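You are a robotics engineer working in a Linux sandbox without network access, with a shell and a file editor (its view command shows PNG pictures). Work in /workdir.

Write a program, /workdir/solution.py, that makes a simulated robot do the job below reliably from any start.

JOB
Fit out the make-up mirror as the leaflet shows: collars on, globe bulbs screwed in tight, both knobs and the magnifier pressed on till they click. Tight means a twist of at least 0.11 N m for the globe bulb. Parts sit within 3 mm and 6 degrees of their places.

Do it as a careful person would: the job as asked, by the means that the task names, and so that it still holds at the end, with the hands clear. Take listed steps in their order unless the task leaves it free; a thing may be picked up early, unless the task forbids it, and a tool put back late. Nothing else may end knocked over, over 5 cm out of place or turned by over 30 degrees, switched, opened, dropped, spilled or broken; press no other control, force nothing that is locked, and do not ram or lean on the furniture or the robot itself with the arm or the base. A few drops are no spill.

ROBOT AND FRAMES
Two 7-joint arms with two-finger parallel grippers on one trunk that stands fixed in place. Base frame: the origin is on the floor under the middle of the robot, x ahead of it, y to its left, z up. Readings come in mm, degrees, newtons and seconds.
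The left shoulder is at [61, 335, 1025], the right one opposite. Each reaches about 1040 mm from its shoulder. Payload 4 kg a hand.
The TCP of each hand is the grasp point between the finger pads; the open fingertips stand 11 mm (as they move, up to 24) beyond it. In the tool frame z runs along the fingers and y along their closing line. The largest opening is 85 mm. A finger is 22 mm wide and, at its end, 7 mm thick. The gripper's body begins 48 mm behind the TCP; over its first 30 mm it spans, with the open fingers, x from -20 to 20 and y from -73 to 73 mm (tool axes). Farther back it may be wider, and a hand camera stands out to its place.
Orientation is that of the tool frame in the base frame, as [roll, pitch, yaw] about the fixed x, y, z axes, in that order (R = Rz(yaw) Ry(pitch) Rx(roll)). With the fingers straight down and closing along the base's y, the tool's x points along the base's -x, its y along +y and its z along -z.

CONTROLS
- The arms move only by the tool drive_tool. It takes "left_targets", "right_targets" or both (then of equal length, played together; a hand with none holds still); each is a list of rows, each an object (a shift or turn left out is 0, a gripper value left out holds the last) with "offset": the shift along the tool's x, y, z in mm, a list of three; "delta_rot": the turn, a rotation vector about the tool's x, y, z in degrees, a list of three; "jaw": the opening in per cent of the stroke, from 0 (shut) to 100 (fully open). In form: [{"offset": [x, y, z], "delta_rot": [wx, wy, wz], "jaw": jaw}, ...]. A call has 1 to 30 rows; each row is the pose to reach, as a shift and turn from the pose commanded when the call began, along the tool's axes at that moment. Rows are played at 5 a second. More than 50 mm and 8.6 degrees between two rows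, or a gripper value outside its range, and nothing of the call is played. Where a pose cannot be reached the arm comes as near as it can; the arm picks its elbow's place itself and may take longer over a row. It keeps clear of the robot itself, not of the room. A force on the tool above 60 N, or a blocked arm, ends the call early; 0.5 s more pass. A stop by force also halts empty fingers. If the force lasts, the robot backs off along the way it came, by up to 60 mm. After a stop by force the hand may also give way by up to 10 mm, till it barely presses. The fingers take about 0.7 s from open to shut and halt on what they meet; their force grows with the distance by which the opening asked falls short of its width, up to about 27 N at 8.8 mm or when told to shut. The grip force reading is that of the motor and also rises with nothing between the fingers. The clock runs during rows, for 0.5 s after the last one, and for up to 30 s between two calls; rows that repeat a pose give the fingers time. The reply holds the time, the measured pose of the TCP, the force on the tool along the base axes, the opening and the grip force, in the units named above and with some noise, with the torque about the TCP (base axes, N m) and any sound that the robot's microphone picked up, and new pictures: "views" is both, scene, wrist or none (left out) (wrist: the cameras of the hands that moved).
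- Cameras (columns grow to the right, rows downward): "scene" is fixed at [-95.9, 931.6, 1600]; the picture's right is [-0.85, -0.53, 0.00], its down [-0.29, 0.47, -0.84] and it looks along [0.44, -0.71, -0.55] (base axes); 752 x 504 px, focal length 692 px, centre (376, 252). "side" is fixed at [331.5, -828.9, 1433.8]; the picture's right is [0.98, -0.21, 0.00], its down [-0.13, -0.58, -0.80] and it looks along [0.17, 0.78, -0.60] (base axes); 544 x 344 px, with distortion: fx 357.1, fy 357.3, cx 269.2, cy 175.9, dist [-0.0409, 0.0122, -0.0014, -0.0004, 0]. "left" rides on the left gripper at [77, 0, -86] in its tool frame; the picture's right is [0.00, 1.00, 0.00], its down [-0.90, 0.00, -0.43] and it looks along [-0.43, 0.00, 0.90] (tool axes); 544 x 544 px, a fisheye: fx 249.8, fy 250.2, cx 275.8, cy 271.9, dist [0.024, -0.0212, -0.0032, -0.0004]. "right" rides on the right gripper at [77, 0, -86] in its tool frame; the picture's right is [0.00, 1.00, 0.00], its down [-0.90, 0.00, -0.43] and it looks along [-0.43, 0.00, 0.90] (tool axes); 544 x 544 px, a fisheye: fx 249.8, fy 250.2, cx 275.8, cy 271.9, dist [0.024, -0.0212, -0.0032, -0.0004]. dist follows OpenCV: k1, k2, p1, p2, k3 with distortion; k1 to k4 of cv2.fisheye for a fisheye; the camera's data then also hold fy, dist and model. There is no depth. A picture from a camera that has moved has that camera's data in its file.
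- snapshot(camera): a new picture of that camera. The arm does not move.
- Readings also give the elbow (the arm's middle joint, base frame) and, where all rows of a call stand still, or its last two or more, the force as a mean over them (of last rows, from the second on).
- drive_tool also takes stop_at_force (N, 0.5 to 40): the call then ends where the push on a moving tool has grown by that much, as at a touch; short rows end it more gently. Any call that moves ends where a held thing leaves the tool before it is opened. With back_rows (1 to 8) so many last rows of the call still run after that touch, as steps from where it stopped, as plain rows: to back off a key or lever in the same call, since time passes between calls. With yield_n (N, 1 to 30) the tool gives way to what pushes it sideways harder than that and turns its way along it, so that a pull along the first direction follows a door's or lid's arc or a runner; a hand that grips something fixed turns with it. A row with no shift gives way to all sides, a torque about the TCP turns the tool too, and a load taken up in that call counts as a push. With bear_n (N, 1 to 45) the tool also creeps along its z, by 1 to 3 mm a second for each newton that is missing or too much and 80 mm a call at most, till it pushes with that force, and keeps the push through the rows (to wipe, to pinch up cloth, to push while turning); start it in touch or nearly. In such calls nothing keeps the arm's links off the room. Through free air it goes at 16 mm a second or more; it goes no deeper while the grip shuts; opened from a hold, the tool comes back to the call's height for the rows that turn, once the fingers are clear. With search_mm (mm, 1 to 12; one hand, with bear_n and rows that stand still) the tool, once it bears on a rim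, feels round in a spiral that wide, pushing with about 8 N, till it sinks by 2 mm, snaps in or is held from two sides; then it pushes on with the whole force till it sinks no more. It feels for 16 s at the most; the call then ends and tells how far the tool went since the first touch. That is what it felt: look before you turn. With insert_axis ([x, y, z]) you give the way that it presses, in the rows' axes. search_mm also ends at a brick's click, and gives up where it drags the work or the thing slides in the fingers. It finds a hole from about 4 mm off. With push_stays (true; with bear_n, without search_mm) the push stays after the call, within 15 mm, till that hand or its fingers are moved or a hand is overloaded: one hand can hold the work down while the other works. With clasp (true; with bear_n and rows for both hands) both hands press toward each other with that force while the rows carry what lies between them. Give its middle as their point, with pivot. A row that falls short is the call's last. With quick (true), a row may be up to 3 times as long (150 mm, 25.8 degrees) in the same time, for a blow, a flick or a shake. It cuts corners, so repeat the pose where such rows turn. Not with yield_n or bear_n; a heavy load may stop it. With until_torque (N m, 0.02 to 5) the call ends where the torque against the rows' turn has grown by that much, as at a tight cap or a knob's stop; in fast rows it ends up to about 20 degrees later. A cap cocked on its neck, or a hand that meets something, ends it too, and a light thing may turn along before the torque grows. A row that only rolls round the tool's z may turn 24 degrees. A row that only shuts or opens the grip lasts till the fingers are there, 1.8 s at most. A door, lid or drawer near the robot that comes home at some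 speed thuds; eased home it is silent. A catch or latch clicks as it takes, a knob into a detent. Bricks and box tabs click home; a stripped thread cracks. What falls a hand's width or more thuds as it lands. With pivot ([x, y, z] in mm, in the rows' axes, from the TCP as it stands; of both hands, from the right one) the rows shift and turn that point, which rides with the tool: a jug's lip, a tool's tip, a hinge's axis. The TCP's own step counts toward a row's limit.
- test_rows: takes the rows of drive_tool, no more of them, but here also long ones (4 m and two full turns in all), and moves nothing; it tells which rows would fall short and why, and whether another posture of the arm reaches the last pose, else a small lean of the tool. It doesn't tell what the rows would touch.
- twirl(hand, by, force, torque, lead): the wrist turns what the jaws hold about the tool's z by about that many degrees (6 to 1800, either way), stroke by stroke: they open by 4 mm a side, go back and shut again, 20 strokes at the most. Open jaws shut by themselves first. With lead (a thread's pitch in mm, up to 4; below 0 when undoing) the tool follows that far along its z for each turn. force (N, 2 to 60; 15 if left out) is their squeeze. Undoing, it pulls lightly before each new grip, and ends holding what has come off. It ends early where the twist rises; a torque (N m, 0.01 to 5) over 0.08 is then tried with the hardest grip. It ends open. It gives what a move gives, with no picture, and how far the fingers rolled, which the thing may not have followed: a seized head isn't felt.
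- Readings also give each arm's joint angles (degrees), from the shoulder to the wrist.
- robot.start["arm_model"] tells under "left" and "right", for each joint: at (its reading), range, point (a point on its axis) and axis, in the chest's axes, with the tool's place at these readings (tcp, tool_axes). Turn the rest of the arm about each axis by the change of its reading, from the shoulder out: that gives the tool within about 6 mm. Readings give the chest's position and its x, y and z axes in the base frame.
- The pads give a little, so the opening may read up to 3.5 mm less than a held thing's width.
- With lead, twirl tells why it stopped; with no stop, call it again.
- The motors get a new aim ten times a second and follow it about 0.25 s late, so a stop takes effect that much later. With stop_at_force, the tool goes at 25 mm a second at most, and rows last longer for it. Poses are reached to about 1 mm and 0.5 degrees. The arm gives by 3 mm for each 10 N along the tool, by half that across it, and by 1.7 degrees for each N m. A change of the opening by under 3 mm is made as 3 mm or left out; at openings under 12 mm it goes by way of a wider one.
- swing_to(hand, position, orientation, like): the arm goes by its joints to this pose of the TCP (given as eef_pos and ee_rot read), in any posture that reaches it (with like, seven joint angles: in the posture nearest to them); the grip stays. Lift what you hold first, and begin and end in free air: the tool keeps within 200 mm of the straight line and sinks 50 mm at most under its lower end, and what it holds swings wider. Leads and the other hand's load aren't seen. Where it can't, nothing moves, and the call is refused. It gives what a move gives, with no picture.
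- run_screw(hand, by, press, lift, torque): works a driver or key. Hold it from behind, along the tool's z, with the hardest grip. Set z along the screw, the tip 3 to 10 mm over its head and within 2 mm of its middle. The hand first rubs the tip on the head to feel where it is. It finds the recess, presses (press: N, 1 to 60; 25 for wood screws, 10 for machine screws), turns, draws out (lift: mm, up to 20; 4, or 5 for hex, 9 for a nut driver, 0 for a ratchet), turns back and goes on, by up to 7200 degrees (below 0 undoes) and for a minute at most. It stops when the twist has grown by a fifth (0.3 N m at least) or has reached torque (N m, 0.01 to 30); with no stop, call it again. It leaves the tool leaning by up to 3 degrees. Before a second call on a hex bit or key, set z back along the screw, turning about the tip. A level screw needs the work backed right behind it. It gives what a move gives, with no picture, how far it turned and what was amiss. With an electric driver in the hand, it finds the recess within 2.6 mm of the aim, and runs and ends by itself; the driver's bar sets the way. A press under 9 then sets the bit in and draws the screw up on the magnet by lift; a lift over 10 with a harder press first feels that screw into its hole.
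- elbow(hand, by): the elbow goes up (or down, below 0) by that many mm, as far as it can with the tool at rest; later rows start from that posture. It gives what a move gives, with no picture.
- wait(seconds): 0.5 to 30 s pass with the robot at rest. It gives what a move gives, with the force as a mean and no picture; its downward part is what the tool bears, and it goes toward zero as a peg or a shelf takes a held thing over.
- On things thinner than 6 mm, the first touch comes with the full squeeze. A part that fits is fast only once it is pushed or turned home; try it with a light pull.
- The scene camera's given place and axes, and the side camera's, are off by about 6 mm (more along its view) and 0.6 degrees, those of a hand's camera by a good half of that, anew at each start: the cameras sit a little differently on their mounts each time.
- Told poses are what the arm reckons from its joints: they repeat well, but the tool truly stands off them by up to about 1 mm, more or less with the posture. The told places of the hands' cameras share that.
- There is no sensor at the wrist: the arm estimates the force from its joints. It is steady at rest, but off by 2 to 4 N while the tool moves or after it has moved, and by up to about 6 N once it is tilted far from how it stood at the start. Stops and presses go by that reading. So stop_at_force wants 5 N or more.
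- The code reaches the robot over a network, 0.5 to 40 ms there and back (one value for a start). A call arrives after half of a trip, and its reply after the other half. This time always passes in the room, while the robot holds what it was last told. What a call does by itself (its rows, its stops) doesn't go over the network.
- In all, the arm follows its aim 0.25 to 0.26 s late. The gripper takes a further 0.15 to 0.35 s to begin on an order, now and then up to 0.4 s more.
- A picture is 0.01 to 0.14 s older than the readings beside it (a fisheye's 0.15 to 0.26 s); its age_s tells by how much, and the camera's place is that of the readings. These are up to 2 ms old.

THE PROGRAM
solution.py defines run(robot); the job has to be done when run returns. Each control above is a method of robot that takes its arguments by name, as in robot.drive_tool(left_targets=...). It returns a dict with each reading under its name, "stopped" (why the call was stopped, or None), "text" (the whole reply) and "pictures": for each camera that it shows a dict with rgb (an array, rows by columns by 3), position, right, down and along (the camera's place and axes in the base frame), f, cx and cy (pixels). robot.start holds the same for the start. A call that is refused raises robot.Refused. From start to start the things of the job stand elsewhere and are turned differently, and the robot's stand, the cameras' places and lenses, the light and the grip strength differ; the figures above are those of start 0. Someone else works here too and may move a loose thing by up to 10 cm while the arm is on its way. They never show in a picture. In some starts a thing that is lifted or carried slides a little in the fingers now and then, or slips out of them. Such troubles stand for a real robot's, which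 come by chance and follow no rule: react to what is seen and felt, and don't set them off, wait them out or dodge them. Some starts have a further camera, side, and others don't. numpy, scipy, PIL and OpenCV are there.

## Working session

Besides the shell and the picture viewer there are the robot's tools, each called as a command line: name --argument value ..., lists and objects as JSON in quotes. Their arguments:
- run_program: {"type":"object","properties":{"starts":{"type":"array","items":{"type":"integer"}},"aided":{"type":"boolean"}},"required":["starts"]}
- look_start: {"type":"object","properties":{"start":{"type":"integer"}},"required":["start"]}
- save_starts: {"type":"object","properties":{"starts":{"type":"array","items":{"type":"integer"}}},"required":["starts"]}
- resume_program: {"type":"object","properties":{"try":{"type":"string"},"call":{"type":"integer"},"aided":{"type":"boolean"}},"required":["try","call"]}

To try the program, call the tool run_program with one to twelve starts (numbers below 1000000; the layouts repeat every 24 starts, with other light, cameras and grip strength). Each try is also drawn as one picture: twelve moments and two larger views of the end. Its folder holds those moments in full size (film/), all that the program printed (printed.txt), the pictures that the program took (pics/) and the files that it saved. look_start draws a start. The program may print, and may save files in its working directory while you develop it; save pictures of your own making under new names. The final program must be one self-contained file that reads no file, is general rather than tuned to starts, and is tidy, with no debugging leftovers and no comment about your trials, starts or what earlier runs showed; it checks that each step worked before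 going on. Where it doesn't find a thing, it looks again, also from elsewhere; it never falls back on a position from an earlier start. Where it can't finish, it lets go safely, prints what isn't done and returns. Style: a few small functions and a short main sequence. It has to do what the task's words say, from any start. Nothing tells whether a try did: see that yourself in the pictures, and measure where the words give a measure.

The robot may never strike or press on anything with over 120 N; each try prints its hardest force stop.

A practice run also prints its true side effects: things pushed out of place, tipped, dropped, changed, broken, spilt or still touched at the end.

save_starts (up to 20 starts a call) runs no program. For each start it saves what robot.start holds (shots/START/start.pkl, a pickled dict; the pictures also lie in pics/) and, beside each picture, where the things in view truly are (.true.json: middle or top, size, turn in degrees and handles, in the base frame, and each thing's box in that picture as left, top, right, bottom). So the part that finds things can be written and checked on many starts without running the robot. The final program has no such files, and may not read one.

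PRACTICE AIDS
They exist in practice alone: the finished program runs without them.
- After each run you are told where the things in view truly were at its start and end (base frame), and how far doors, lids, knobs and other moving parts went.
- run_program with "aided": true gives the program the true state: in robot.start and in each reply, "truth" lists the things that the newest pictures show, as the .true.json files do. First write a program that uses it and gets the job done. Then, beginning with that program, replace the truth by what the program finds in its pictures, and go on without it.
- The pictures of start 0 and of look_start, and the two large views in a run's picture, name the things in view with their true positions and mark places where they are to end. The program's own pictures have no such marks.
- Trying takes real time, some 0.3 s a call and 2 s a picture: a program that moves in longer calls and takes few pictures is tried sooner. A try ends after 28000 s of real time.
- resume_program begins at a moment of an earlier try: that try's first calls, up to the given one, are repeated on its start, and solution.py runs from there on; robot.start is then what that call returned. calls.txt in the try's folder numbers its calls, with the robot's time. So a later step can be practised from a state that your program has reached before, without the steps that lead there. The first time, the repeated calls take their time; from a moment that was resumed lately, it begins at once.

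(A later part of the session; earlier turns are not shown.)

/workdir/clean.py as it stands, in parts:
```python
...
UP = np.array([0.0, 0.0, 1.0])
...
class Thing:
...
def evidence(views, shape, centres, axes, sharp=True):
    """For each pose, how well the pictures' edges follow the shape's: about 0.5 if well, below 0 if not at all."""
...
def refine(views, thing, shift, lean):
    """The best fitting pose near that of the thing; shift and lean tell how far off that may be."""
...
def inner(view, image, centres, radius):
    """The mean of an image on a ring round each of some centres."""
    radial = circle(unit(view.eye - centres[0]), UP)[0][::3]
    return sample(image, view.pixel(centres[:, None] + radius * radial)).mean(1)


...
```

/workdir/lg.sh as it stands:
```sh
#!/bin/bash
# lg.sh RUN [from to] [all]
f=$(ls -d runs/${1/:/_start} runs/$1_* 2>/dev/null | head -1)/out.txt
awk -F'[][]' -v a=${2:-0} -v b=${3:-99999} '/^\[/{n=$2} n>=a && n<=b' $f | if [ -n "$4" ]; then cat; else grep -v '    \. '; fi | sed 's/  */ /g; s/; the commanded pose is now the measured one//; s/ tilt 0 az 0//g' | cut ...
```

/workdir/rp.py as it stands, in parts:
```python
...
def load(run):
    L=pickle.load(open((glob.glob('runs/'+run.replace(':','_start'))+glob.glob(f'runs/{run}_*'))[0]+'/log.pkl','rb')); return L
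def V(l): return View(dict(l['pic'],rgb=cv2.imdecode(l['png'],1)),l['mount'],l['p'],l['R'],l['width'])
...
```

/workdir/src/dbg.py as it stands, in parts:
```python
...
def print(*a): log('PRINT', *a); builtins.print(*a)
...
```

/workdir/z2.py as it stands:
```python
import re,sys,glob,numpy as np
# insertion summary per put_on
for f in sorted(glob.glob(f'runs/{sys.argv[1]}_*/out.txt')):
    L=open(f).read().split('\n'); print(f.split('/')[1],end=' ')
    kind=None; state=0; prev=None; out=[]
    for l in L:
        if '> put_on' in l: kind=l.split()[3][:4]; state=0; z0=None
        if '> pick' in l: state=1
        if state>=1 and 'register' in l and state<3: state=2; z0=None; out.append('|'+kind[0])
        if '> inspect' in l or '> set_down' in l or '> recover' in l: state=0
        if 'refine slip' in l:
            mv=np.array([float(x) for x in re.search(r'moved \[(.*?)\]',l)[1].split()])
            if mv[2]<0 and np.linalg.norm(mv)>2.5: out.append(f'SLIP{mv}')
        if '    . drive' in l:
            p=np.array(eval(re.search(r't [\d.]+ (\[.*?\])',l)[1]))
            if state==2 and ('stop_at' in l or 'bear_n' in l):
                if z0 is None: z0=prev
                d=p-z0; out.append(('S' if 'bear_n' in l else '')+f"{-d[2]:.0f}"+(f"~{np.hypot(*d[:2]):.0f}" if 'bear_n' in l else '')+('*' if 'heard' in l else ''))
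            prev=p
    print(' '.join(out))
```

```bash
cd /workdir; for s in 28 30 35 36 37 39 40 41 42 43 46 47; do echo == $s; W=150 ./lg.sh 018:$s | grep -E 'TROUBLE|> set_down|> press|Traceback|real |REFUSED' | cut -c1-110 | head -14; done; python z2.py 018
```

```text
== 28
[1057] real 911 cpu 89
== 30
[175] TROUBLE the collar is not in the fingers
[1217] TROUBLE no loose bulb was found
[1489] TROUBLE no loose bulb was found
[1761] TROUBLE no loose bulb was found
[2031] TROUBLE no loose bulb was found
[2419] real 1682 cpu 366
== 35
[1066] real 896 cpu 89
== 36
[264] TROUBLE the collar is no longer where it was
[1123] real 973 cpu 105
== 37
[231] TROUBLE the left hand met something
[384] TROUBLE the collar is no longer where it was
[627] > set_down (<bulb [ 746.8 -349.3 824.5] tilt 95 az -59 s 0.53>, right, <grip tilt 90 w 40 c 4.0>, R(lean
[661] > set_down (<bulb [ 712.2 -521.7 819.8] tilt 76 az -0 s 0.51>, right, <grip tilt 80 w 40 c 3.2>, R(lean 
[1238] real 1059 cpu 144
== 39
[63] TROUBLE the magnifier is no longer where it was
[219] TROUBLE the left hand met something
[1186] real 1034 cpu 128
== 40
[1045] real 886 cpu 87
== 41
[396] TROUBLE the bulb is not in the fingers
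[569] > set_down (<bulb [ 607.8 -516.6 819.7] tilt 77 az -117 s 0.58>, right, <grip tilt 80 w 40 c 3.2>, R(lea
[1143] real 998 cpu 117
== 42
[333] TROUBLE the collar is no longer where it was
[682] > set_down (<bulb [ 568.3 -448.6 819.2] tilt 129 az -103 s 0.49>, right, <grip tilt 85 w 40 c 3.6>, R(le
[1140] real 956 cpu 113
== 43
[499] > set_down (<bulb [ 770.4 -445.9 825.4] tilt 71 az 142 s 0.60>, right, <grip tilt -65 w 40 c 2.1>, R(lea
[1081] real 936 cpu 100
== 46
[639] TROUBLE the bulb is not in the fingers
[696] > set_down (<bulb [ 627.1 -271.2 824.9] tilt 82 az -144 s 0.55>, right, <grip tilt -70 w 40 c 4.4>, R(le
[875] TROUBLE the bulb did not go in
[876] > set_down (<bulb [ 695.6 -139. 852.8] s 0.63>, right, <grip tilt 25 w 40 c 0.3>, R(lean 25 to 20 yaw 20
[936] TROUBLE the bulb is not in the fingers
[992] TROUBLE the bulb is not in the fingers
[1495] TROUBLE the bulb is no longer where it was
[1781] TROUBLE the bulb is not in the fingers
[2067] TROUBLE the bulb is not in the fingers
[2350] TROUBLE the bulb is not in the fingers
[2632] TROUBLE the bulb is not in the fingers
[2927] TROUBLE the bulb is not in the fingers
[3219] TROUBLE the bulb is not in the fingers
[3526] TROUBLE the bulb is not in the fingers
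== 47
[620] > set_down (<bulb [ 647.8 -485.7 824.4] tilt 74 az 10 s 0.50>, right, <grip tilt 80 w 40 c 5.2>, R(lean 
[653] > set_down (<bulb [ 620.2 -656.2 819. ] tilt 76 az -41 s 0.51>, right, <grip tilt 75 w 40 c 2.8>, R(lean
[1109] real 957 cpu 110
018_start28 |m 9 12* |k 7 S14~0* 14 |k SLIP[-1.6 -0.2 -3.4] 11 S18~3* 18 |c 19 19 |c 22 22 |c 22 22 |c 20 20 |c 22 22 |c 19 21 |b 11 11 |b 10 10 |b 11 11 |b 11 11 |b 10 10 |b 10 10
018_start30 |m 10 13* |k 14 21* |k 14 16* |c 20 20 |c 20 21 |c 20 20 |c 20 20 |c 22 22 |c 21 21 |b 9 S9~1 9 |b 9 9 |b 9 9 |b 10 10 |b 9 9 |b 11 11
018_start35 |m 9 12* |k SLIP[-1.1  1.9 -2.1] 15 16* |k 13 16* |c 21 21 |c 19 19 |c 11 S22~2 22 |c 21 21 |c 21 21 |c 20 20 |b 11 11 |b 10 10 |b 12 12 |b 10 10 |b 10 10 |b 10 10
018_start36 |m SLIP[-0.6  1.  -3.9] 10 11* |k 14 15* |k 14 15* |c 20 20 |c 21 21 |c 22 22 |c 21 21 |c 21 21 |c 21 22 |b 8 S11~1 11 |b 7 S10~2 10 |b 12 12 |b 10 10 |b 10 10 |b 8 S12~1 12
018_start37 |m 10 12* |k 14 16* |k 13 14* |c 21 21 |c 22 22 |c 21 21 |c 20 20 |c SLIP[-0.7 -1.1 -2.7] 23 23 |c 21 21 |b 10 10 |b 10 12 |b 11 11 |b 11 11 |b 10 10 |b 10 10
018_start39 |m 10 11* |k 14 16* |k 14 16* |c 20 20 |c 22 22 |c 21 21 |c 21 21 |c 21 21 |c 21 21 |b 9 11 |b 8 S11~1 11 |b 11 11 |b 11 11 |b 11 11 |b 10 10
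018_start40 |m 10 13* |k 12 14* |k 12 14* |c 20 20 |c 20 20 |c 20 20 |c 15 15 |c 21 21 |c 5 S20~4 20 |b 10 10 |b 10 10 |b 10 10 |b 11 11 |b 11 11 |b 10 10
018_start41 |m 10 14* |k SLIP[-1.1  2.3 -4. ] 10 S19~3* 19 |k 13 17* |c 20 20 |c 22 21 |c 20 20 |c 18 18 |c 7 S21~2 21 |c 20 20 |b 4 S11~4 11 |b 10 10 |b 10 10 |b 9 9 |b 10 10 |b 9 9
018_start42 |m 10 11* |k SLIP[-1.2  0.7 -2.7] 16 17* |k 14 15* |c 6 S21~1 21 |c 20 20 |c 22 22 |c 22 22 |c 19 19 |c 20 20 |b 11 11 |b 11 11 |b 11 11 |b 8 8 |b 10 10 |b 11 11
018_start43 |m 10 12* |k SLIP[-1.1  0.7 -3.3] 17 20* |k 14 16* |c 20 20 |c 21 21 |c 21 21 |c 20 20 |c 21 21 |c 21 21 |b 10 10 |b 8 S10~1 10 |b 10 10 |b 10 10 |b 9 9 |b 10 10
018_start46 |m SLIP[-0.1  0.6 -2.7] 10 12* |k 13 14* |k SLIP[-2.  -0.1 -2.9] 16 17* |c 19 19 |c 19 19 |c 20 20 |c 20 20 |c 19 19 |c 21 21 |b 10 10 |b 10 10 |b 8 S10~1 11 |b 5 S9~11 |b 6 S23~13 |b 7 S24~10 |b 4 S8~8 8 |b 10 10
018_start47 |m 10 11* |k 13 14* |k 12 13* |c 20 21 |c 21 21 |c 20 20 |c 21 21 |c 20 20 |c 19 19 |b 10 10 |b 6 S10~2 10 |b 9 9 |b 11 11 |b 10 10 |b 10 10
```

```bash
cd /workdir; W=200 ./lg.sh 018:46 600 1080 | grep -v "register"
```

```text
[614] > inspect left bulb(20, 118)
[620] > complete bulb(-55, 118)
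[620] > put_on bulb(-55, 118)
[620] > scan [ 618.2 -283.5 824.7]
[631] < scan pic 76 
 <bulb [ 635.6 -169.3 853.9] s 0.61> 
 <bulb [ 573.7 -169.1 853.7] s 0.58> 
 <bulb [ 617.9 -283. 824.9] tilt 77 az -160 s 0.54>
[631] > pick (<bulb [ 617.9 -283. 824.9] tilt 77 az -160 s 0.54>, right, <grip tilt 78 w 62 c 9.0>, R(lean 58 to 103 yaw 95), R(lean 10 to 85 yaw -88))
[636] refine pick pic [78] <bulb [ 617.9 -283.1 824.9] tilt 77 az -160 s 0.52> moved [-0. -0.2 0. ] 0.0 truth-seen [ 0.1 0.2 -1.2] tilt 78
[639] TROUBLE the bulb is not in the fingers
[639] > recover bulb(-55, 118)
[639] > free_hands
[658] > scan [ 632.4 -291.5 825. ]
[667] < scan pic 82 
 <bulb [ 627. -271.1 825.2] tilt 82 az -144 s 0.56> 
 <bulb [ 635.6 -169.3 853.9] s 0.61>
[667] > scan [620.3 187.8 886. ]
[678] < scan pic 84
[678] > put_on bulb(-55, 118)
[678] > scan [ 627. -271.1 825.2]
[688] < scan pic 86 
 <bulb [ 629.9 -142.3 852.6] s 0.61> 
 <bulb [ 571.3 -154.4 852.9] s 0.56> 
 <bulb [ 627.1 -271.2 824.9] tilt 82 az -144 s 0.55> 
 <bulb [ 697.4 -169.4 854.1] s 0.66>
[688] > pick (<bulb [ 627.1 -271.2 824.9] tilt 82 az -144 s 0.55>, right, <grip tilt -70 w 40 c 4.4>, R(lean 28 to 97 yaw 29), R(lean 16 to 163 yaw -131))
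[693] refine pick pic [88] <bulb [ 627.6 -271.8 824.9] tilt 82 az -144 s 0.46> moved [ 0.5 -0.6 0. ] 0.0 truth-seen [-0.2 -0.1 -1.3] tilt 77
[696] > set_down (<bulb [ 627.1 -271.2 824.9] tilt 82 az -144 s 0.55>, right, <grip tilt -70 w 40 c 4.4>, R(lean 28 to 97 yaw 29), R(lean 16 to 163 yaw -131)) ([ 644.8 -411.4 837.4], R(lean 16 to 163 
[703] > put_on bulb(-55, 118)
[703] > scan [ 640.2 -410. 820.7]
[712] < scan pic 89 
 <bulb [ 638.1 -403. 819. ] tilt 76 az 46 s 0.46>
[712] > pick (<bulb [ 638.1 -403. 819. ] tilt 76 az 46 s 0.46>, right, <grip tilt 55 w 40 c 1.5>, R(lean 22 to -120 yaw 44), R(lean 55 to 40 yaw 40))
[717] refine pick pic [91] <bulb [ 637.8 -403.8 819. ] tilt 76 az 46 s 0.63> moved [-0.3 -0.8 0. ] 0.0 truth-seen [-0.7 0.2 -0.1] tilt 78
[732] > inspect right bulb(-55, 118)
[738] > tighten bulb(-55, 118)
[813] > inspect left bulb(-55, 118)
[819] > complete bulb(95, -118)
[819] > put_on bulb(95, -118)
[819] > scan [ 697.4 -169.4 854.1]
[830] < scan pic 96 
 <bulb [ 571.9 -155. 853.1] s 0.63> 
 <bulb [ 630.8 -142.9 852.8] s 0.63> 
 <bulb [ 695.3 -139. 852.7] s 0.58>
[830] > scan [ 695.3 -139. 852.7]
[840] < scan pic 98 
 <bulb [ 630.9 -142.9 853.2] s 0.67> 
 <bulb [ 695.6 -139. 852.8] s 0.63> 
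 <bulb [ 572.3 -155. 853.8] s 0.60>
[840] > pick (<bulb [ 695.6 -139. 852.8] s 0.63>, right, <grip tilt 25 w 40 c 0.3>, R(lean 25 to 20 yaw 20), R(lean 25 to 20 yaw 20))
[845] refine pick pic [100] <bulb [ 695.9 -139.8 852.8] s 0.66> moved [ 0.3 -0.7 0. ] 0.0 truth-seen [-0.9 -2.2 0.2] tilt 13
[875] TROUBLE the bulb did not go in
[875] > recover bulb(95, -118)
[875] > free_hands
[876] > set_down (<bulb [ 695.6 -139. 852.8] s 0.63>, right, <grip tilt 25 w 40 c 0.3>, R(lean 25 to 20 yaw 20), R(lean 25 to 20 yaw 20)) ([ 690.3 -140.9 864.9], R(lean 25 to 20 yaw 20)) <bulb [ 695.6
[900] > scan [759.8 -56.8 825. ]
[909] < scan pic 107 
 <bulb [ 824.9 -128.5 823.9] tilt 78 az 88 s 0.44> 
 <knob [854.5 -54.5 820.2] tilt 27 az 178 s 0.42>
[909] > scan [773.1 -46.3 886. ]
[919] < scan pic 109 
 <bulb [ 824.8 -128.5 824.6] tilt 77 az 86 s 0.47> 
 <knob [854.7 -54.9 819.8] tilt 29 az 174 s 0.39>
[919] > put_on bulb(95, -118)
[919] > scan [ 824.8 -128.5 824.6]
[927] < scan pic 111 
 <bulb [ 824.1 -129.3 823.6] tilt 77 az 86 s 0.42>
[927] > pick (<bulb [ 824.1 -129.3 823.6] tilt 77 az 86 s 0.42>, right, <grip tilt 90 w 60 c 15.0>, R(lean 38 to 13 yaw 3), R(lean 16 to 38 yaw -77))
[932] refine pick pic [113] <bulb [ 824.3 -130.7 823.6] tilt 77 az 86 s 0.58> moved [ 0.1 -1.4 0. ] 0.0 truth-seen [-1.4 0.3 0.2] tilt 79
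[936] TROUBLE the bulb is not in the fingers
[936] > recover bulb(95, -118)
[936] > free_hands
[955] > scan [ 814.7 -142.1 825. ]
[964] < scan pic 117
[964] > scan [773.9 -46. 886. ]
[975] < scan pic 119 
 <knob [854.7 -54.6 819.8] tilt 30 az 174 s 0.40> 
 <bulb [ 824.8 -126.8 825.6] tilt 77 az 89 s 0.38>
[975] > put_on bulb(95, -118)
[975] > scan [ 824.8 -126.8 825.6]
[984] < scan pic 121 
 <bulb [ 824.8 -127.4 823.8] tilt 76 az 86 s 0.31>
[984] > pick (<bulb [ 824.8 -127.4 823.8] tilt 76 az 86 s 0.31>, right, <grip tilt 90 w 60 c 15.0>, R(lean 47 to 9 yaw 2), R(lean 16 to 38 yaw -77))
[989] refine pick pic [123] <bulb [ 824.2 -130. 823.8] tilt 76 az 86 s 0.56> moved [-0.6 -2.7 0. ] 0.0 truth-seen [-1.3 0.6 0.1] tilt 79
[992] TROUBLE the bulb is not in the fingers
[992] > recover bulb(95, -118)
[992] > free_hands
[1011] > scan [ 813.3 -140.1 825. ]
[1020] < scan pic 127 
 <bulb [ 824.2 -125.2 824.3] tilt 75 az 88 s 0.31>
[1020] > scan [773.8 -45.6 886. ]
[1030] < scan pic 129 
 <knob [854.3 -54.3 820.2] tilt 29 az 176 s 0.40> 
 <bulb [ 824.9 -124.4 826.2] tilt 76 az 89 s 0.39>
[1030] > put_on bulb(95, -118)
[1030] > scan [ 596.9 -211. 820. ]
[1039] < scan pic 131 
 <bulb [ 630.3 -140.5 852.8] s 0.43> 
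 <bulb [ 572. -153.6 852.4] s 0.39>
[1039] > scan [ 726.9 -208.6 820. ]
[1048] < scan pic 133 
 <bulb [ 630.5 -143.3 852.5] s 0.39> 
 <bulb [ 822.1 -124. 824.6] tilt 77 az 86 s 0.33>
[1048] > scan [ 599.6 -351. 820. ]
[1057] < scan pic 135
[1057] > scan [ 729.6 -348.5 820. ]
[1066] < scan pic 137
[1066] > scan [ 841.9 -206.4 820. ]
[1075] < scan pic 139
[1075] > scan [ 844.6 -346.4 820. ]
```

```bash
cd /workdir; W=200 ./lg.sh 018:46 631 642 all; echo; W=200 ./lg.sh 018:46 688 702 all | grep '\. '; echo; W=200 ./lg.sh 018:46 840 882 all | grep -v '^ <'; cat sh1.py
```

```text
[631] < scan pic 76 
 <bulb [ 635.6 -169.3 853.9] s 0.61> 
 <bulb [ 573.7 -169.1 853.7] s 0.58> 
 <bulb [ 617.9 -283. 824.9] tilt 77 az -160 s 0.54>
[631] > pick (<bulb [ 617.9 -283. 824.9] tilt 77 az -160 s 0.54>, right, <grip tilt 78 w 62 c 9.0>, R(lean 58 to 103 yaw 95), R(lean 10 to 85 yaw -88))
[632] . drive r 1 t 945.2 [501.4, -234.0, 943.4] w 74.1 F [ 0.5 -0.1 0.3] Mz 0.0 q [ -6 19 -25 109 16 41 -23]
[633] . drive r 17 t 949.1 [631.4, -290.5, 944.3] w 74.1 F [1.8 0.7 0.3] Mz 0.23 q [-37 76 -69 47 8 93 91]
[634] . drive r 3 t 950.2 [630.7, -289.7, 872.8] w 74.1 F [ 2.6 -2.1 0.7] Mz 0.24 q [-37 81 -66 49 10 89 95]
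[635] . drive r 1 t 951.0 [630.8, -289.7, 873.3] w 74.1 F [ 2.5 -2.2 0.7] Mz 0.23 q [-37 81 -66 49 10 89 95]
[636] refine pick pic [78] <bulb [ 617.9 -283.1 824.9] tilt 77 az -160 s 0.52> moved [-0. -0.2 0. ] 0.0 truth-seen [ 0.1 0.2 -1.2] tilt 78
[637] . drive r 2 t 951.9 [631.7, -290.6, 854.3] w 74.1 F [ 1.9 -1.4 -0.2] Mz 0.17 q [-37 83 -65 48 10 88 96]
[638] . drive r 20 {'stop_at_force': 10} t 956.4 [632.0, -290.5, 829.4] w 74.1 F [ 1.8 -0.3 0.9] Mz 0.34 q [-37 85 -65 48 11 87 98]
[639] . drive r 1 t 958.2 [632.4, -291.5, 833.7] w 40.6 F [ 0.9 -1.8 4.8] Mz 0.15 q [-37 85 -65 48 11 88 98]
[639] TROUBLE the bulb is not in the fingers
[639] > recover bulb(-55, 118)
[639] > free_hands
[640] . drive r 1 t 959.8 [632.5, -291.5, 833.7] w 53.0 F [ 1.5 -0.4 -1.7] Mz 0.15 q [-37 85 -65 48 11 88 98]
[641] . drive r 3 t 960.9 [631.5, -290.6, 874.7] w 53.0 F [ 2.8 0.4 -1.9] Mz 0.04 q [-37 81 -66 48 9 89 96]
[642] . drive r 1 t 962.2 [631.6, -290.6, 874.6] w 85.0 F [ 2.8 0.5 -1.9] Mz 0.04 q [-37 81 -66 48 9 89 96]

[689] . drive r 1 t 1025.0 [509.1, -224.0, 944.8] w 52.3 F [ 0.7 1.2 -0.3] Mz -0.15 q [ -6 20 -27 107 18 41 -24]
[690] . drive r 7 t 1027.0 [628.4, -279.8, 944.1] w 52.3 F [-1. 0. -1.6] Mz 0.02 q [-28 52 -44 64 6 76 24]
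[691] . drive r 3 t 1028.0 [627.9, -278.9, 885.7] w 52.3 F [ 0.7 1.9 -1.6] Mz -0.06 q [-29 56 -44 69 8 68 25]
[692] . drive r 1 t 1028.8 [627.8, -278.9, 886.1] w 52.3 F [ 0.6 1.8 -1.7] Mz -0.06 q [-29 56 -44 69 8 68 25]
[693] refine pick pic [88] <bulb [ 627.6 -271.8 824.9] tilt 82 az -144 s 0.46> moved [ 0.5 -0.6 0. ] 0.0 truth-seen [-0.2 -0.1 -1.3] tilt 77
[694] . drive r 2 t 1029.7 [628.1, -279.4, 864.7] w 52.3 F [ 1.4 -1.4 -0.2] Mz 0.09 q [-29 57 -44 70 9 66 26]
[695] . drive r 20 {'stop_at_force': 10} t 1034.2 [628.2, -278.5, 840.6] w 52.3 F [ 0.2 -0.8 0.1] Mz 0.27 q [-29 59 -43 71 9 63 26]
[696] . drive r 1 t 1036.0 [628.3, -278.4, 841.0] w 38.2 F [-0.1 -0.6 0.8] Mz 0.22 q [-29 59 -43 71 9 63 26]
[697] . drive r 2 t 1037.0 [628.4, -279.0, 867.7] w 38.2 F [ 0. -0.3 -2.3] Mz -0.11 q [-29 57 -43 70 8 66 26]
[698] . drive r 22 t 1041.9 [643.7, -400.2, 868.3] w 38.2 F [ 0.8 0.2 -0.3] Mz 0.05 q [ -8 60 3 44 -6 92 -106]
[699] . drive r 3 t 1043.0 [644.6, -411.3, 869.0] w 38.2 F [ 0.9 0.1 -0.7] Mz 0.06 q [ -7 60 7 42 -8 94 -119]
[700] . drive r 2 t 1043.9 [644.3, -411.3, 852.1] w 38.2 F [-0.1 -0.7 -1.1] Mz 0.07 q [ -7 62 7 42 -8 92 -119]
[701] . drive r 20 {'stop_at_force': 6} t 1048.4 [644.2, -411.2, 837.3] w 38.2 F [-0.5 0. 4.1] Mz 0.05 q [ -7 62 7 44 -8 90 -118]
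[702] . drive r 1 t 1049.5 [644.4, -411.2, 835.1] w 49.9 F [-0.2 0.7 1.1] Mz 0.15 q [ -7 62 7 44 -8 90 -118]

[840] < scan pic 98 
[840] > pick (<bulb [ 695.6 -139. 852.8] s 0.63>, right, <grip tilt 25 w 40 c 0.3>, R(lean 25 to 20 yaw 20), R(lean 25 to 20 yaw 20))
[841] . drive r 1 t 1287.7 [606.0, -228.8, 972.0] w 51.9 F [ 0.5 0.8 -0.2] Mz -0.03 q [ -9 30 -30 87 17 53 -6]
[842] . drive r 4 t 1289.2 [690.9, -140.8, 973.3] w 51.9 F [0.4 0.3 0.4] Mz 0.02 q [ 1 37 -26 78 22 44 -12]
[843] . drive r 3 t 1290.3 [689.6, -141.6, 909.5] w 51.9 F [1.3 1.1 0.7] Mz 0.01 q [ 2 41 -24 83 24 35 -14]
[844] . drive r 1 t 1291.0 [689.6, -141.7, 909.4] w 51.9 F [1.3 1.2 0.5] Mz 0.0 q [ 2 41 -24 83 24 35 -14]
[845] refine pick pic [100] <bulb [ 695.9 -139.8 852.8] s 0.66> moved [ 0.3 -0.7 0. ] 0.0 truth-seen [-0.9 -2.2 0.2] tilt 13
[846] . drive r 2 t 1292.0 [690.6, -140.9, 889.5] w 51.9 F [0.5 0.4 0.3] Mz 0.01 q [ 3 42 -22 84 25 33 -15]
[847] . drive r 20 {'stop_at_force': 10} t 1296.5 [690.6, -141.1, 864.8] w 51.9 F [0.4 1. 0.9] Mz 0.2 q [ 4 44 -21 85 26 30 -16]
[848] . drive r 1 t 1297.6 [690.5, -141.2, 864.8] w 37.8 F [1. 0.9 1.4] Mz 0.21 q [ 4 44 -21 85 26 30 -16]
[849] . drive r 2 t 1298.5 [690.6, -141.1, 909.7] w 37.8 F [ 1.1 -0.9 0.1] Mz 0.23 q [ 2 41 -24 82 25 36 -14]
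[850] . drive r 3 t 1299.8 [721.9, -65.6, 909.2] w 37.8 F [ 1. -0.2 0.4] Mz 0.18 q [ 11 47 -22 69 26 42 -18]
[851] . drive r 1 t 1300.5 [721.9, -65.5, 909.0] w 37.8 F [1.1 0. 0.5] Mz 0.17 q [ 11 47 -22 69 26 43 -18]
[852] register [101] [675.5 70.3 0.3] moved [ 0.1 -0.2 0.6] n 2 
[853] . drive r 2 t 1301.8 [722.0, -65.6, 912.8] w 37.8 F [ 0. 0.3 -0.2] Mz 0.0 q [ 11 47 -22 69 25 43 -18]
[854] . drive r 3 t 1302.9 [765.7, -49.0, 913.7] w 37.8 F [0.2 0.4 0.1] Mz 0.08 q [ 13 53 -22 56 25 49 -16]
[855] . drive r 2 t 1303.8 [765.8, -49.5, 909.0] w 37.8 F [ 0.2 1. -0.5] Mz 0.04 q [ 13 54 -22 56 25 49 -15]
[856] . drive r 20 {'stop_at_force': 6} t 1307.7 [765.9, -48.9, 904.1] w 37.8 F [0.9 0.4 0.8] Mz 0.3 q [ 13 54 -22 56 25 48 -15] !! stopped in row 17 (right hand): the force on the tool changed by as 
[857] . drive r 10 {'bear_n': 9, 'search_mm': 5} t 1324.8 [767.7, -38.7, 900.1] w 37.4 F [-1.9 -1.9 7.8] Mz 0.08 q [ 14 54 -20 56 24 47 -15] !! the right tool went since the first touch: [2.0, 10.3, -
[858] . drive r 2 t 1325.7 [767.7, -36.6, 923.8] w 37.4 F [ 0.4 0.1 -0.1] Mz 0.06 q [ 14 53 -21 54 23 50 -14]
[859] . drive r 2 t 1326.7 [767.2, -38.6, 929.1] w 37.4 F [ 1. 0.5 -1. ] Mz 0.11 q [ 14 53 -21 54 23 51 -14]
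[860] . drive r 3 t 1327.8 [722.6, -65.6, 929.8] w 37.4 F [-0.2 1.9 0.8] Mz -0.23 q [ 12 46 -20 68 23 45 -17]
[861] . drive r 1 t 1328.5 [722.7, -65.1, 929.9] w 37.4 F [-0.1 1.8 0.9] Mz -0.23 q [ 12 46 -20 68 23 45 -17]
[862] register [102] [675.7 70. 0.3] moved [ 0.2 -0.3 0.1] n 4 
[863] . drive r 3 t 1330.0 [765.6, -49.1, 929.6] w 37.4 F [-0.1 1.7 0.1] Mz -0.08 q [ 14 52 -20 54 22 52 -13]
[864] . drive r 2 t 1330.9 [766.3, -49.3, 909.3] w 37.4 F [0.5 1.2 0.6] Mz 0.18 q [ 14 53 -20 56 23 49 -14]
[865] . drive r 20 {'stop_at_force': 6} t 1335.2 [766.6, -49.0, 903.4] w 37.4 F [2.5 1. 2. ] Mz 0.15 q [ 14 54 -19 56 23 48 -14] !! stopped in row 19 (right hand): the force on the tool changed by as 
[866] . drive r 10 {'bear_n': 9, 'search_mm': 5} t 1348.5 [766.0, -62.4, 886.7] w 37.4 F [0.5 0.6 0.3] Mz 0.15 q [ 14 54 -18 59 23 45 -15] !! the right tool went since the first touch: [-0.4, -13.2, -
[867] . drive r 2 t 1349.4 [766.2, -61.7, 916.4] w 37.4 F [1.2 1. 0.2] Mz 0.01 q [ 14 52 -18 57 22 49 -14]
[868] . drive r 2 t 1350.3 [721.6, -65.7, 916.8] w 37.4 F [1. 1.2 0.5] Mz -0.04 q [ 13 46 -19 68 22 44 -16]
[869] . drive r 1 t 1351.0 [721.9, -65.7, 916.5] w 37.4 F [0.8 0.8 0.4] Mz -0.02 q [ 13 46 -19 68 22 44 -16]
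[870] register [103] [675.3 70.4 0.4] moved [-0.4 0.4 0.1] n 2 
[871] . drive r 3 t 1352.5 [766.6, -49.0, 916.7] w 37.4 F [-0.8 1.4 0.7] Mz -0.1 q [ 14 53 -19 55 21 49 -13]
[872] . drive r 2 t 1353.5 [765.7, -49.0, 909.0] w 37.4 F [ 1.2 2.5 -0.5] Mz -0.01 q [ 14 53 -18 56 21 48 -13]
[873] . drive r 20 {'stop_at_force': 6} t 1357.4 [764.7, -49.4, 902.0] w 37.4 F [-0.2 0.2 0.3] Mz 0.22 q [ 14 53 -18 57 21 47 -14] !! stopped in row 17 (right hand): the force on the tool changed by a
[874] . drive r 10 {'bear_n': 9, 'search_mm': 5} t 1366.5 [759.4, -57.2, 885.2] w 37.4 F [-0.4 1.1 1.1] Mz -0.02 q [ 15 54 -17 58 21 46 -14] !! the right tool went since the first touch: [-5.7, -8.1, 
[875] . drive r 2 t 1367.5 [759.8, -56.8, 915.7] w 37.4 F [ 0.3 2.2 -0.3] Mz -0.06 q [ 15 52 -17 56 21 50 -14]
[875] TROUBLE the bulb did not go in
[875] > recover bulb(95, -118)
[875] > free_hands
[876] . drive r 1 t 1368.2 [759.6, -57.0, 914.7] w 37.4 F [ 0.3 2.2 -0.3] Mz -0.06 q [ 15 52 -17 56 21 50 -14]
[876] > set_down (<bulb [ 695.6 -139. 852.8] s 0.63>, right, <grip tilt 25 w 40 c 0.3>, R(lean 25 to 20 yaw 20), R(lean 25 to 20 yaw 20)) ([ 690.3 -140.9 864.9], R(lean 25 to 20 yaw 20)) <bulb [ 695.6
[877] . drive r 4 t 1369.6 [689.6, -141.4, 914.7] w 37.4 F [ 1. 1.5 -1.1] Mz -0.01 q [ 4 40 -19 83 19 35 -11]
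[878] . drive r 2 t 1370.5 [690.6, -141.1, 879.7] w 37.4 F [ 0.9 0.6 -1.2] Mz 0.17 q [ 5 42 -18 85 20 31 -11]
[879] . drive r 20 {'stop_at_force': 6} t 1373.0 [691.3, -140.7, 875.5] w 37.4 F [1.8 0.7 2.4] Mz 0.17 q [ 5 43 -18 85 20 30 -11] !! stopped in row 10 (right hand): the force on the tool changed by as
[880] . drive r 1 t 1374.1 [691.3, -140.7, 875.5] w 49.1 F [1.6 0.8 1.6] Mz 0.16 q [ 5 43 -18 85 20 30 -11]
[881] . drive r 3 t 1375.2 [690.6, -140.9, 920.5] w 49.1 F [ 1. 0.3 -0.3] Mz -0.02 q [ 4 39 -20 82 18 37 -9]
[882] . drive r 1 t 1376.3 [690.6, -140.8, 920.5] w 61.2 F [ 1.1 0.1 -0.3] Mz 0.0 q [ 4 39 -20 82 18 37 -9]
from rp import *
# sh1.py half size cols  run:start/idx[@x,y,z] ...
h,S,cols=map(int,sys.argv[1:4]); t=[]; Ls={}
for a in sys.argv[4:]:
    r,rest=a.split('/'); L=Ls.setdefault(r,None) or load(r); Ls[r]=L
    idx,_,c=rest.partition('@'); c=np.array(eval(c),float) if c else None
    for i in map(int,idx.split(',')):
        l=L[i]; t.append(draw(V(l),l['fits'],centre=c,h=h if (l['fits'] or c is not None) else 272,S=S))
sheet(t,cols)
```

View /workdir/runs/018_start46/film.png

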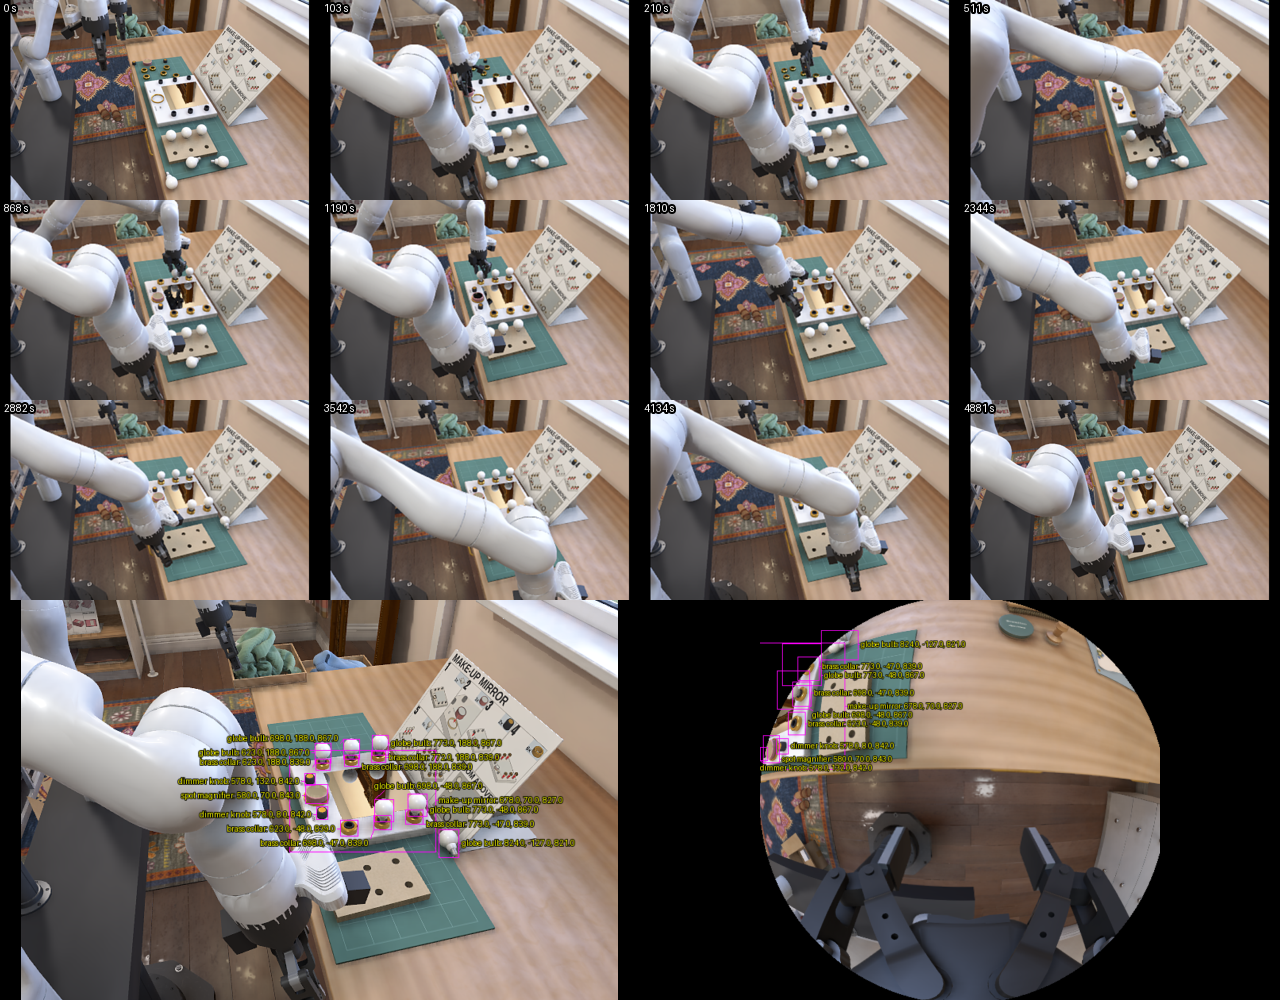

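```bash
cd /workdir; W=200 ./lg.sh 018:30 165 182 all | grep -v '^ <' | cut -c1-210; W=180 ./lg.sh 018:30 380 2419 | grep -E '> pick|TROUBLE|<bulb' | grep -v refine | uniq | cut -c1-120 | head -70
```

```text
[165] . drive l 2 t 231.8 [540.2, 129.7, 935.5] w 85.3 F [ 0.5 0.1 -0.2] Mz 0.15 q [24 25 1 98 2 42 -8]
[166] . drive l 1 t 232.5 [540.9, 129.8, 935.6] w 85.3 F [0.2 0.3 0.5] Mz 0.03 q [24 25 1 98 2 42 -8]
[167] < scan pic 26 
[167] > pick (<collar [664.3 155.7 811.2] s 0.67>, left, <grip tilt 15 w 36 c 0.1>, R(lean 15 to -70 yaw -70), R(lean 15 to -20 yaw -20))
[168] . drive l 1 t 238.4 [540.8, 129.8, 935.8] w 48.3 F [0.2 0.4 0.6] Mz 0.04 q [24 25 1 98 2 42 -8]
[169] . drive l 9 t 240.7 [663.2, 158.9, 935.4] w 48.3 F [ 0.1 0.6 -0.8] Mz 0.18 q [ 0 45 -19 65 1 64 56]
[170] . drive l 3 t 241.8 [663.9, 157.3, 876.7] w 48.3 F [0. 1. 0.9] Mz 0.07 q [ 1 48 -18 70 0 56 58]
[171] . drive l 1 t 242.5 [663.8, 157.3, 876.8] w 48.3 F [0.1 1. 0.8] Mz 0.04 q [ 1 48 -18 70 0 56 58]
[172] refine pick pic [28] <collar [664.1 155.4 811.2] s 0.60> moved [-0.2 -0.3 0. ] 0.0 truth-seen [-1.1 0.6 -0.2] tilt 0
[173] . drive l 2 t 243.5 [663.1, 157.7, 856.2] w 48.3 F [ 0.4 0.8 -0.1] Mz 0.19 q [ 1 49 -17 72 0 53 58]
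[174] . drive l 20 {'stop_at_force': 10} t 248.0 [663.2, 157.5, 831.8] w 48.3 F [-0.5 1.3 0.9] Mz 0.29 q [ 1 51 -17 73 0 50 59]
[175] . drive l 1 t 249.6 [663.2, 157.5, 831.9] w 0.0 F [-0.5 1.4 0.8] Mz 0.3 q [ 1 51 -17 73 0 50 59]
[175] TROUBLE the collar is not in the fingers
[175] > recover collar(95, 118)
[175] > free_hands
[176] . drive l 1 t 250.7 [663.2, 157.5, 831.9] w 12.0 F [-0.5 1.4 0.9] Mz 0.3 q [ 1 51 -17 73 0 50 59]
[177] . drive l 3 t 251.8 [663.6, 157.7, 876.8] w 12.0 F [ 0.6 -0.2 -0.4] Mz 0.08 q [ 1 48 -18 70 0 55 58]
[178] . drive l 1 t 253.3 [663.7, 157.7, 876.9] w 85.3 F [ 0.6 -0.3 -0.3] Mz 0.08 q [ 1 48 -18 70 0 55 58]
[179] . drive l 4 t 254.8 [664.1, 157.6, 976.1] w 85.3 F [0.5 1.5 0. ] Mz 0.09 q [ 1 42 -18 61 0 70 56]
[180] . drive l 6 t 256.5 [620.1, 12.1, 976.0] w 85.3 F [ 0.3 -0.7 -0.7] Mz -0.01 q [ 20 40 -20 66 15 62 64]
[181] . drive l 2 t 257.4 [622.3, 13.8, 976.3] w 85.3 F [0. 1. 0.4] Mz -0.08 q [ 19 40 -20 66 14 61 64]
[182] . drive l 1 t 258.1 [622.2, 13.8, 976.2] w 85.3 F [0.1 1.1 0.4] Mz -0.11 q [ 19 40 -20 66 14 61 64]
[386] > pick (<collar [516. 249.8 810.6] s 0.67>, left, <grip tilt 15 w 36 c 0.1>, R(lean 15 to -10 yaw -10), R(lean 15 
 <bulb [ 523.4 -269.5 854.2] s 0.61> 
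 <bulb [ 585.3 -269.5 854.3] s 0.52> 
 <bulb [ 523.2 -418.1 825.8] tilt 71 az -73 s 0.49> 
 <bulb [ 647.2 -269.2 854.5] s 0.48> 
 <bulb [ 523.5 -331.3 854. ] s 0.47>
 <bulb [ 585.5 -269.5 853.6] s 0.58> 
 <bulb [ 647.5 -269.1 852.9] s 0.44>
 <bulb [ 523.5 -331.4 854. ] s 0.56> 
 <bulb [ 523. -418.1 825.6] tilt 77 az -74 s 0.52> 
 <bulb [ 665.5 -474.2 821.1] tilt 77 az -10 s 0.32>
 <bulb [ 522.8 -418.2 825.8] tilt 75 az -74 s 0.49> 
 <bulb [ 523. -331.3 854.3] s 0.37>
[448] > pick (<bulb [ 522.8 -418.2 825.8] tilt 75 az -74 s 0.49>, right, <grip tilt 40 w 40 c 0.8>, R(lean 37 to 90 yaw 
 <bulb [ 665.2 -474.5 821.3] tilt 75 az -11 s 0.47>
[565] > pick (<bulb [ 665.2 -474.5 821.3] tilt 75 az -11 s 0.47>, right, <grip tilt 65 w 40 c 2.1>, R(lean 10 to 161 yaw
 <bulb [ 523.9 -269.3 854.4] s 0.60> 
 <bulb [ 585.7 -269.2 854.7] s 0.54> 
 <bulb [ 524. -331. 854.6] s 0.54> 
 <bulb [ 647.4 -269.2 854.8] s 0.47>
[681] > pick (<bulb [ 585.7 -269.2 854.7] s 0.54>, right, <grip tilt 15 w 40 c 0.1>, R(lean 15 to 10 yaw 10), R(lean 15 
 <bulb [ 524.1 -269.2 854. ] s 0.50> 
 <bulb [ 647.7 -268.9 853.4] s 0.38>
[795] > pick (<bulb [ 647.7 -268.9 853.4] s 0.38>, right, <grip tilt 15 w 40 c 0.1>, R(lean 15 to 10 yaw 10), R(lean 15 
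 <bulb [ 523.4 -269.3 854.5] s 0.39> 
 <bulb [ 523.4 -331. 854.6] s 0.36>
[908] > pick (<bulb [ 523.4 -269.3 854.5] s 0.39>, right, <grip tilt 10 w 40 c 0.0>, R(lean 10 to 0 yaw 0), R(lean 10 to
[1217] TROUBLE no loose bulb was found
[1489] TROUBLE no loose bulb was found
 <bulb [ 523.8 -330.7 853.1] s 0.42>
[1761] TROUBLE no loose bulb was found
[2031] TROUBLE no loose bulb was found
 <bulb [ 523.4 -330.8 853.4] s 0.41>
 <bulb [ 523.6 -330.6 852.9] s 0.37>
[2310] > pick (<bulb [ 523.6 -330.6 852.9] s 0.37>, right, <grip tilt 10 w 40 c 0.0>, R(lean 10 to 0 yaw 0), R(lean 10 t
```

```bash
cd /workdir; W=260 ./lg.sh 018:37 222 240 all | grep -v '^ <' ; echo; W=260 ./lg.sh 018:39 210 226 all | grep -v '^ <'
```

```text
[222] . drive l 1 t 320.2 [516.4, 313.8, 935.9] w 48.3 F [ 0.2 -0.8 -0.8] Mz 0.0 q [ -2 18 -3 110 -3 38 12]
[223] . drive l 4 t 321.6 [612.9, 234.0, 934.3] w 48.3 F [-1. 0.9 -1.2] Mz -0.12 q [ 9 33 -1 84 1 54 0]
[224] . drive l 3 t 322.7 [613.4, 234.9, 877.0] w 48.3 F [0. 0.3 0.3] Mz -0.1 q [ 9 37 -1 89 1 45 0]
[225] . drive l 1 t 323.4 [613.4, 234.9, 877.3] w 48.3 F [0. 0.4 0.3] Mz -0.09 q [ 9 36 -1 89 1 45 0]
[226] refine pick pic [36] <collar [615.1 234.6 811.3] s 0.65> moved [0.3 0. 0. ] 0.0 truth-seen [-0.1 0.4 -0.3] tilt 0
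[227] . drive l 2 t 324.4 [612.9, 235.2, 855.7] w 48.3 F [ 0. 0.8 -1.1] Mz -0.21 q [ 9 38 -1 90 1 42 0]
[228] . drive l 20 {'stop_at_force': 10} t 329.0 [613.0, 235.1, 831.0] w 48.3 F [-0.7 0.4 0.5] Mz -0.07 q [ 9 41 -1 91 1 39 0]
[229] . drive l 1 t 330.6 [612.9, 235.2, 831.0] w 35.4 F [-0.9 0.3 0.4] Mz -0.05 q [ 9 41 -1 91 1 39 0]
[230] . drive l 3 t 331.7 [613.2, 235.3, 880.0] w 35.4 F [-0.4 0.3 -1.2] Mz -0.16 q [ 9 36 -2 88 1 46 0]
[231] . drive l 3 t 332.9 [626.2, 152.3, 878.9] w 24.5 F [-0.5 0.4 0.5] Mz -0.19 q [15 40 -4 81 3 49 1] !! stopped in row 3 (left hand): the held thing left the tool
[231] TROUBLE the left hand met something
[231] > recover collar(-55, 118)
[231] > free_hands
[232] . drive l 1 t 333.6 [626.3, 152.3, 879.0] w 0.0 F [-0.4 0.7 0.5] Mz -0.2 q [15 40 -4 81 3 49 1]
[233] . drive l 1 t 334.7 [626.3, 152.3, 879.0] w 11.9 F [-0.2 0.6 0.5] Mz -0.2 q [15 40 -4 81 3 49 1]
[234] . drive l 3 t 335.9 [625.8, 152.0, 924.3] w 11.9 F [0. 0. 0.6] Mz -0.25 q [15 37 -4 78 2 55 1]
[235] . drive l 1 t 337.6 [625.8, 152.0, 924.4] w 85.3 F [0. 0.2 0.8] Mz -0.25 q [15 37 -4 78 2 55 1]
[236] . drive l 3 t 338.7 [626.5, 152.3, 975.8] w 84.7 F [-0.3 0.5 0.8] Mz -0.3 q [15 35 -4 72 2 63 1]
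[237] . drive l 12 t 341.7 [714.5, 59.2, 975.5] w 84.7 F [-0.5 0.1 -0.4] Mz -0.12 q [ 15 50 -20 46 16 71 66]
[238] . drive l 2 t 342.6 [715.3, 59.6, 975.9] w 84.7 F [-1.7 -0.7 -0.6] Mz -0.06 q [ 15 50 -20 46 16 70 65]
[239] . drive l 1 t 343.3 [715.3, 59.6, 975.9] w 84.7 F [-1.7 -0.9 -0.6] Mz -0.04 q [ 15 50 -20 46 16 70 65]

[210] < scan pic 34 
[210] > pick (<collar [696.5 133.2 810.7] s 0.67>, left, <grip tilt 25 w 36 c 0.4>, R(lean 25 to -20 yaw -20), R(lean 25 to -20 yaw -20))
[211] . drive l 1 t 293.0 [607.6, 223.2, 935.7] w 48.3 F [ 1.7 0.5 -0.4] Mz -0.1 q [ -2 31 -18 90 12 46 -2]
[212] . drive l 4 t 294.3 [692.8, 134.4, 935.7] w 48.3 F [-0.8 0.5 1.2] Mz -0.01 q [ 7 38 -17 80 14 39 -7]
[213] . drive l 3 t 295.5 [692.7, 135.0, 876.5] w 48.3 F [1.2 1.5 0.8] Mz -0.29 q [ 8 42 -14 85 16 29 -9]
[214] . drive l 1 t 296.2 [692.7, 135.1, 876.3] w 48.3 F [1.1 1.5 0.8] Mz -0.29 q [ 8 42 -14 85 16 29 -9]
[215] refine pick pic [36] <collar [696.2 133. 810.7] s 0.65> moved [-0.3 -0.2 0. ] 0.0 truth-seen [-1.2 2. 0.3] tilt 0
[216] . drive l 2 t 297.2 [692.6, 134.7, 857.0] w 48.3 F [0.3 0.9 1.5] Mz -0.07 q [ 9 44 -13 85 16 28 -9]
[217] . drive l 20 {'stop_at_force': 10} t 301.7 [692.6, 134.6, 831.2] w 48.3 F [1. 0.2 1.4] Mz -0.31 q [ 9 46 -12 86 17 24 -9]
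[218] . drive l 1 t 303.5 [692.6, 134.6, 831.4] w 35.4 F [ 1.6 -0.4 2.2] Mz -0.31 q [ 9 46 -12 86 17 24 -9]
[219] . drive l 3 t 304.7 [692.7, 134.9, 888.2] w 0.0 F [ 1.9 -1.8 0.4] Mz 0.09 q [ 8 42 -14 83 15 32 -8] !! stopped in row 3 (left hand): the held thing left the tool
[219] TROUBLE the left hand met something
[219] > recover collar(95, 118)
[219] > free_hands
[220] . drive l 1 t 305.4 [692.6, 134.9, 888.2] w 0.0 F [ 1.9 -1.8 0.2] Mz 0.08 q [ 8 42 -14 83 15 32 -8]
[221] . drive l 1 t 306.8 [692.6, 134.9, 888.2] w 11.9 F [ 1.9 -1.7 0.3] Mz 0.08 q [ 8 42 -14 83 15 32 -8]
[222] . drive l 3 t 307.9 [692.6, 134.6, 933.6] w 11.9 F [0.7 0.7 1.3] Mz -0.03 q [ 7 38 -16 80 14 38 -6]
[223] . drive l 1 t 309.4 [692.6, 134.5, 933.6] w 85.3 F [0.7 0.8 1.3] Mz -0.03 q [ 7 38 -16 80 14 38 -6]
[224] . drive l 2 t 310.3 [693.1, 134.7, 976.4] w 85.3 F [ 0.9 -0.6 -0.7] Mz -0.11 q [ 7 36 -17 76 13 45 -5]
[225] . drive l 13 t 313.4 [672.0, -38.0, 974.8] w 84.7 F [1.5 2. 1. ] Mz -0.18 q [ 20 53 -32 44 28 74 61]
[226] . drive l 2 t 314.3 [672.2, -38.5, 977.6] w 84.7 F [ 0.3 -0.5 0.3] Mz -0.05 q [ 20 53 -32 43 27 74 61]
```

```bash
cd /workdir; W=180 ./lg.sh 018:30 895 1100 | grep -E 'scan|<bulb' | cut -c1-100 | head -24; cat rp.py
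```

```text
[898] > scan [ 524.1 -269.2 854. ]
[908] < scan pic 100 
 <bulb [ 523.4 -269.3 854.5] s 0.39> 
 <bulb [ 523.4 -331. 854.6] s 0.36>
[908] > pick (<bulb [ 523.4 -269.3 854.5] s 0.39>, right, <grip tilt 10 w 40 c 0.0>, R(lean 10 to 0 
[913] refine pick pic [102] <bulb [ 523.7 -269.7 854.5] s 0.52> moved [ 0.3 -0.4 0. ] 0.0 truth-seen
[1011] > scan [ 523.4 -331. 854.6]
[1022] < scan pic 107
[1022] > scan [ 672.5 -451.1 820. ]
[1031] < scan pic 109
[1031] > scan [ 787.7 -311.3 820. ]
[1041] < scan pic 111
[1041] > scan [ 787.5 -451.3 820. ]
[1050] < scan pic 113
[1050] > scan [ 543. -170.9 820. ]
[1059] < scan pic 115
[1059] > scan [ 673. -171.1 820. ]
[1068] < scan pic 117
[1068] > scan [ 542.3 -580.9 820. ]
[1077] < scan pic 119
[1077] > scan [ 672.3 -581.1 820. ]
[1087] < scan pic 121
[1087] > scan [ 787.3 -581.3 820. ]
[1097] < scan pic 123
import pickle,glob,sys,time
from clean import *
import clean
from PIL import Image
np.set_printoptions(precision=1,suppress=True,linewidth=200)
def load(run):
    L=pickle.load(open((glob.glob('runs/'+run.replace(':','_start'))+glob.glob(f'runs/{run}_*'))[0]+'/log.pkl','rb')); return L
def V(l): return View(dict(l['pic'],rgb=cv2.imdecode(l['png'],1)),l['mount'],l['p'],l['R'],l['width'])
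def draw(v,fits,centre=None,h=55,S=220,mask=False):
    u=v.pixel(fits[0][1] if centre is None else np.array(centre,float)).round().astype(int) if h<272 else np.array([272,272]); k=S/(2*h)
    rgb=v.rgb*(0.6+0.4*v.free[...,None]) if mask else v.rgb
    im=cv2.resize(np.ascontiguousarray(np.pad(rgb,((h,h),(h,h),(0,0)))[u[1]:u[1]+2*h,u[0]:u[0]+2*h]).astype(np.uint8),(S,S),interpolation=cv2.INTER_CUBIC)
    for sh,c,a in fits:
        P,_,w=outline(sh,c[None],a[None],v.eye); w=np.broadcast_to(w,P.shape[:2])
        for q in ((v.pixel(P[0][w[0]>0])-u+h+.5)*k-.5): cv2.circle(im,tuple(int(x) for x in (q*16).round()),16,(255,0,0),-1,cv2.LINE_AA,4)
    return im
def sheet(tiles,cols,out='v/a.png'):
    tiles=tiles+[tiles[0]*0]*(-len(tiles)%cols)
    Image.fromarray(np.vstack([np.hstack(tiles[i:i+cols]) for i in range(0,len(tiles),cols)])).save(out)
if __name__=='__main__':
    L=load(sys.argv[1]); h=int(sys.argv[2]); idx=list(map(int,sys.argv[3:])); t=[]
    for i in idx:
        l=L[i]; t.append(draw(V(l),l['fits'],h=h if l['fits'] else 272,S=400 if len(idx)>4 else 600,mask=True))
    sheet(t,min(4,len(t)) if len(idx)>4 else min(2,len(t)))
```

```bash
cd /workdir; python sh1.py 60 400 4 018:30/100,101,107,108@523,-331,853; python - <<'E'
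from rp import *
L=load('018:30')
for i in (100,107):
    vs=[V(L[i]),V(L[i+1])]
    f=refine(vs,Thing('bulb',np.array([523,-331,853.]),UP),(2,2,4),12)
    print(f,[evidence([v],'bulb',f.centre[None],UP[None]) for v in vs],[inner(v,v.rough,f.centre[None],9) for v in vs])
E
```

```text
Thing(kind='bulb', centre=array([ 523.4, -331. ,  854.7]), axis=array([0., 0., 1.]), score=np.float64(0.34503271610594716)) [array([0.5]), array([0.2])] [array([0.], dtype=float32), array([0.], dtype=float32)]
Thing(kind='bulb', centre=array([ 523.5, -331.1,  854. ]), axis=array([-0.1,  0.1,  1. ]), score=np.float64(0.2718423273325415)) [array([0.3]), array([0.2])] [array([0.], dtype=float32), array([0.], dtype=float32)]
```

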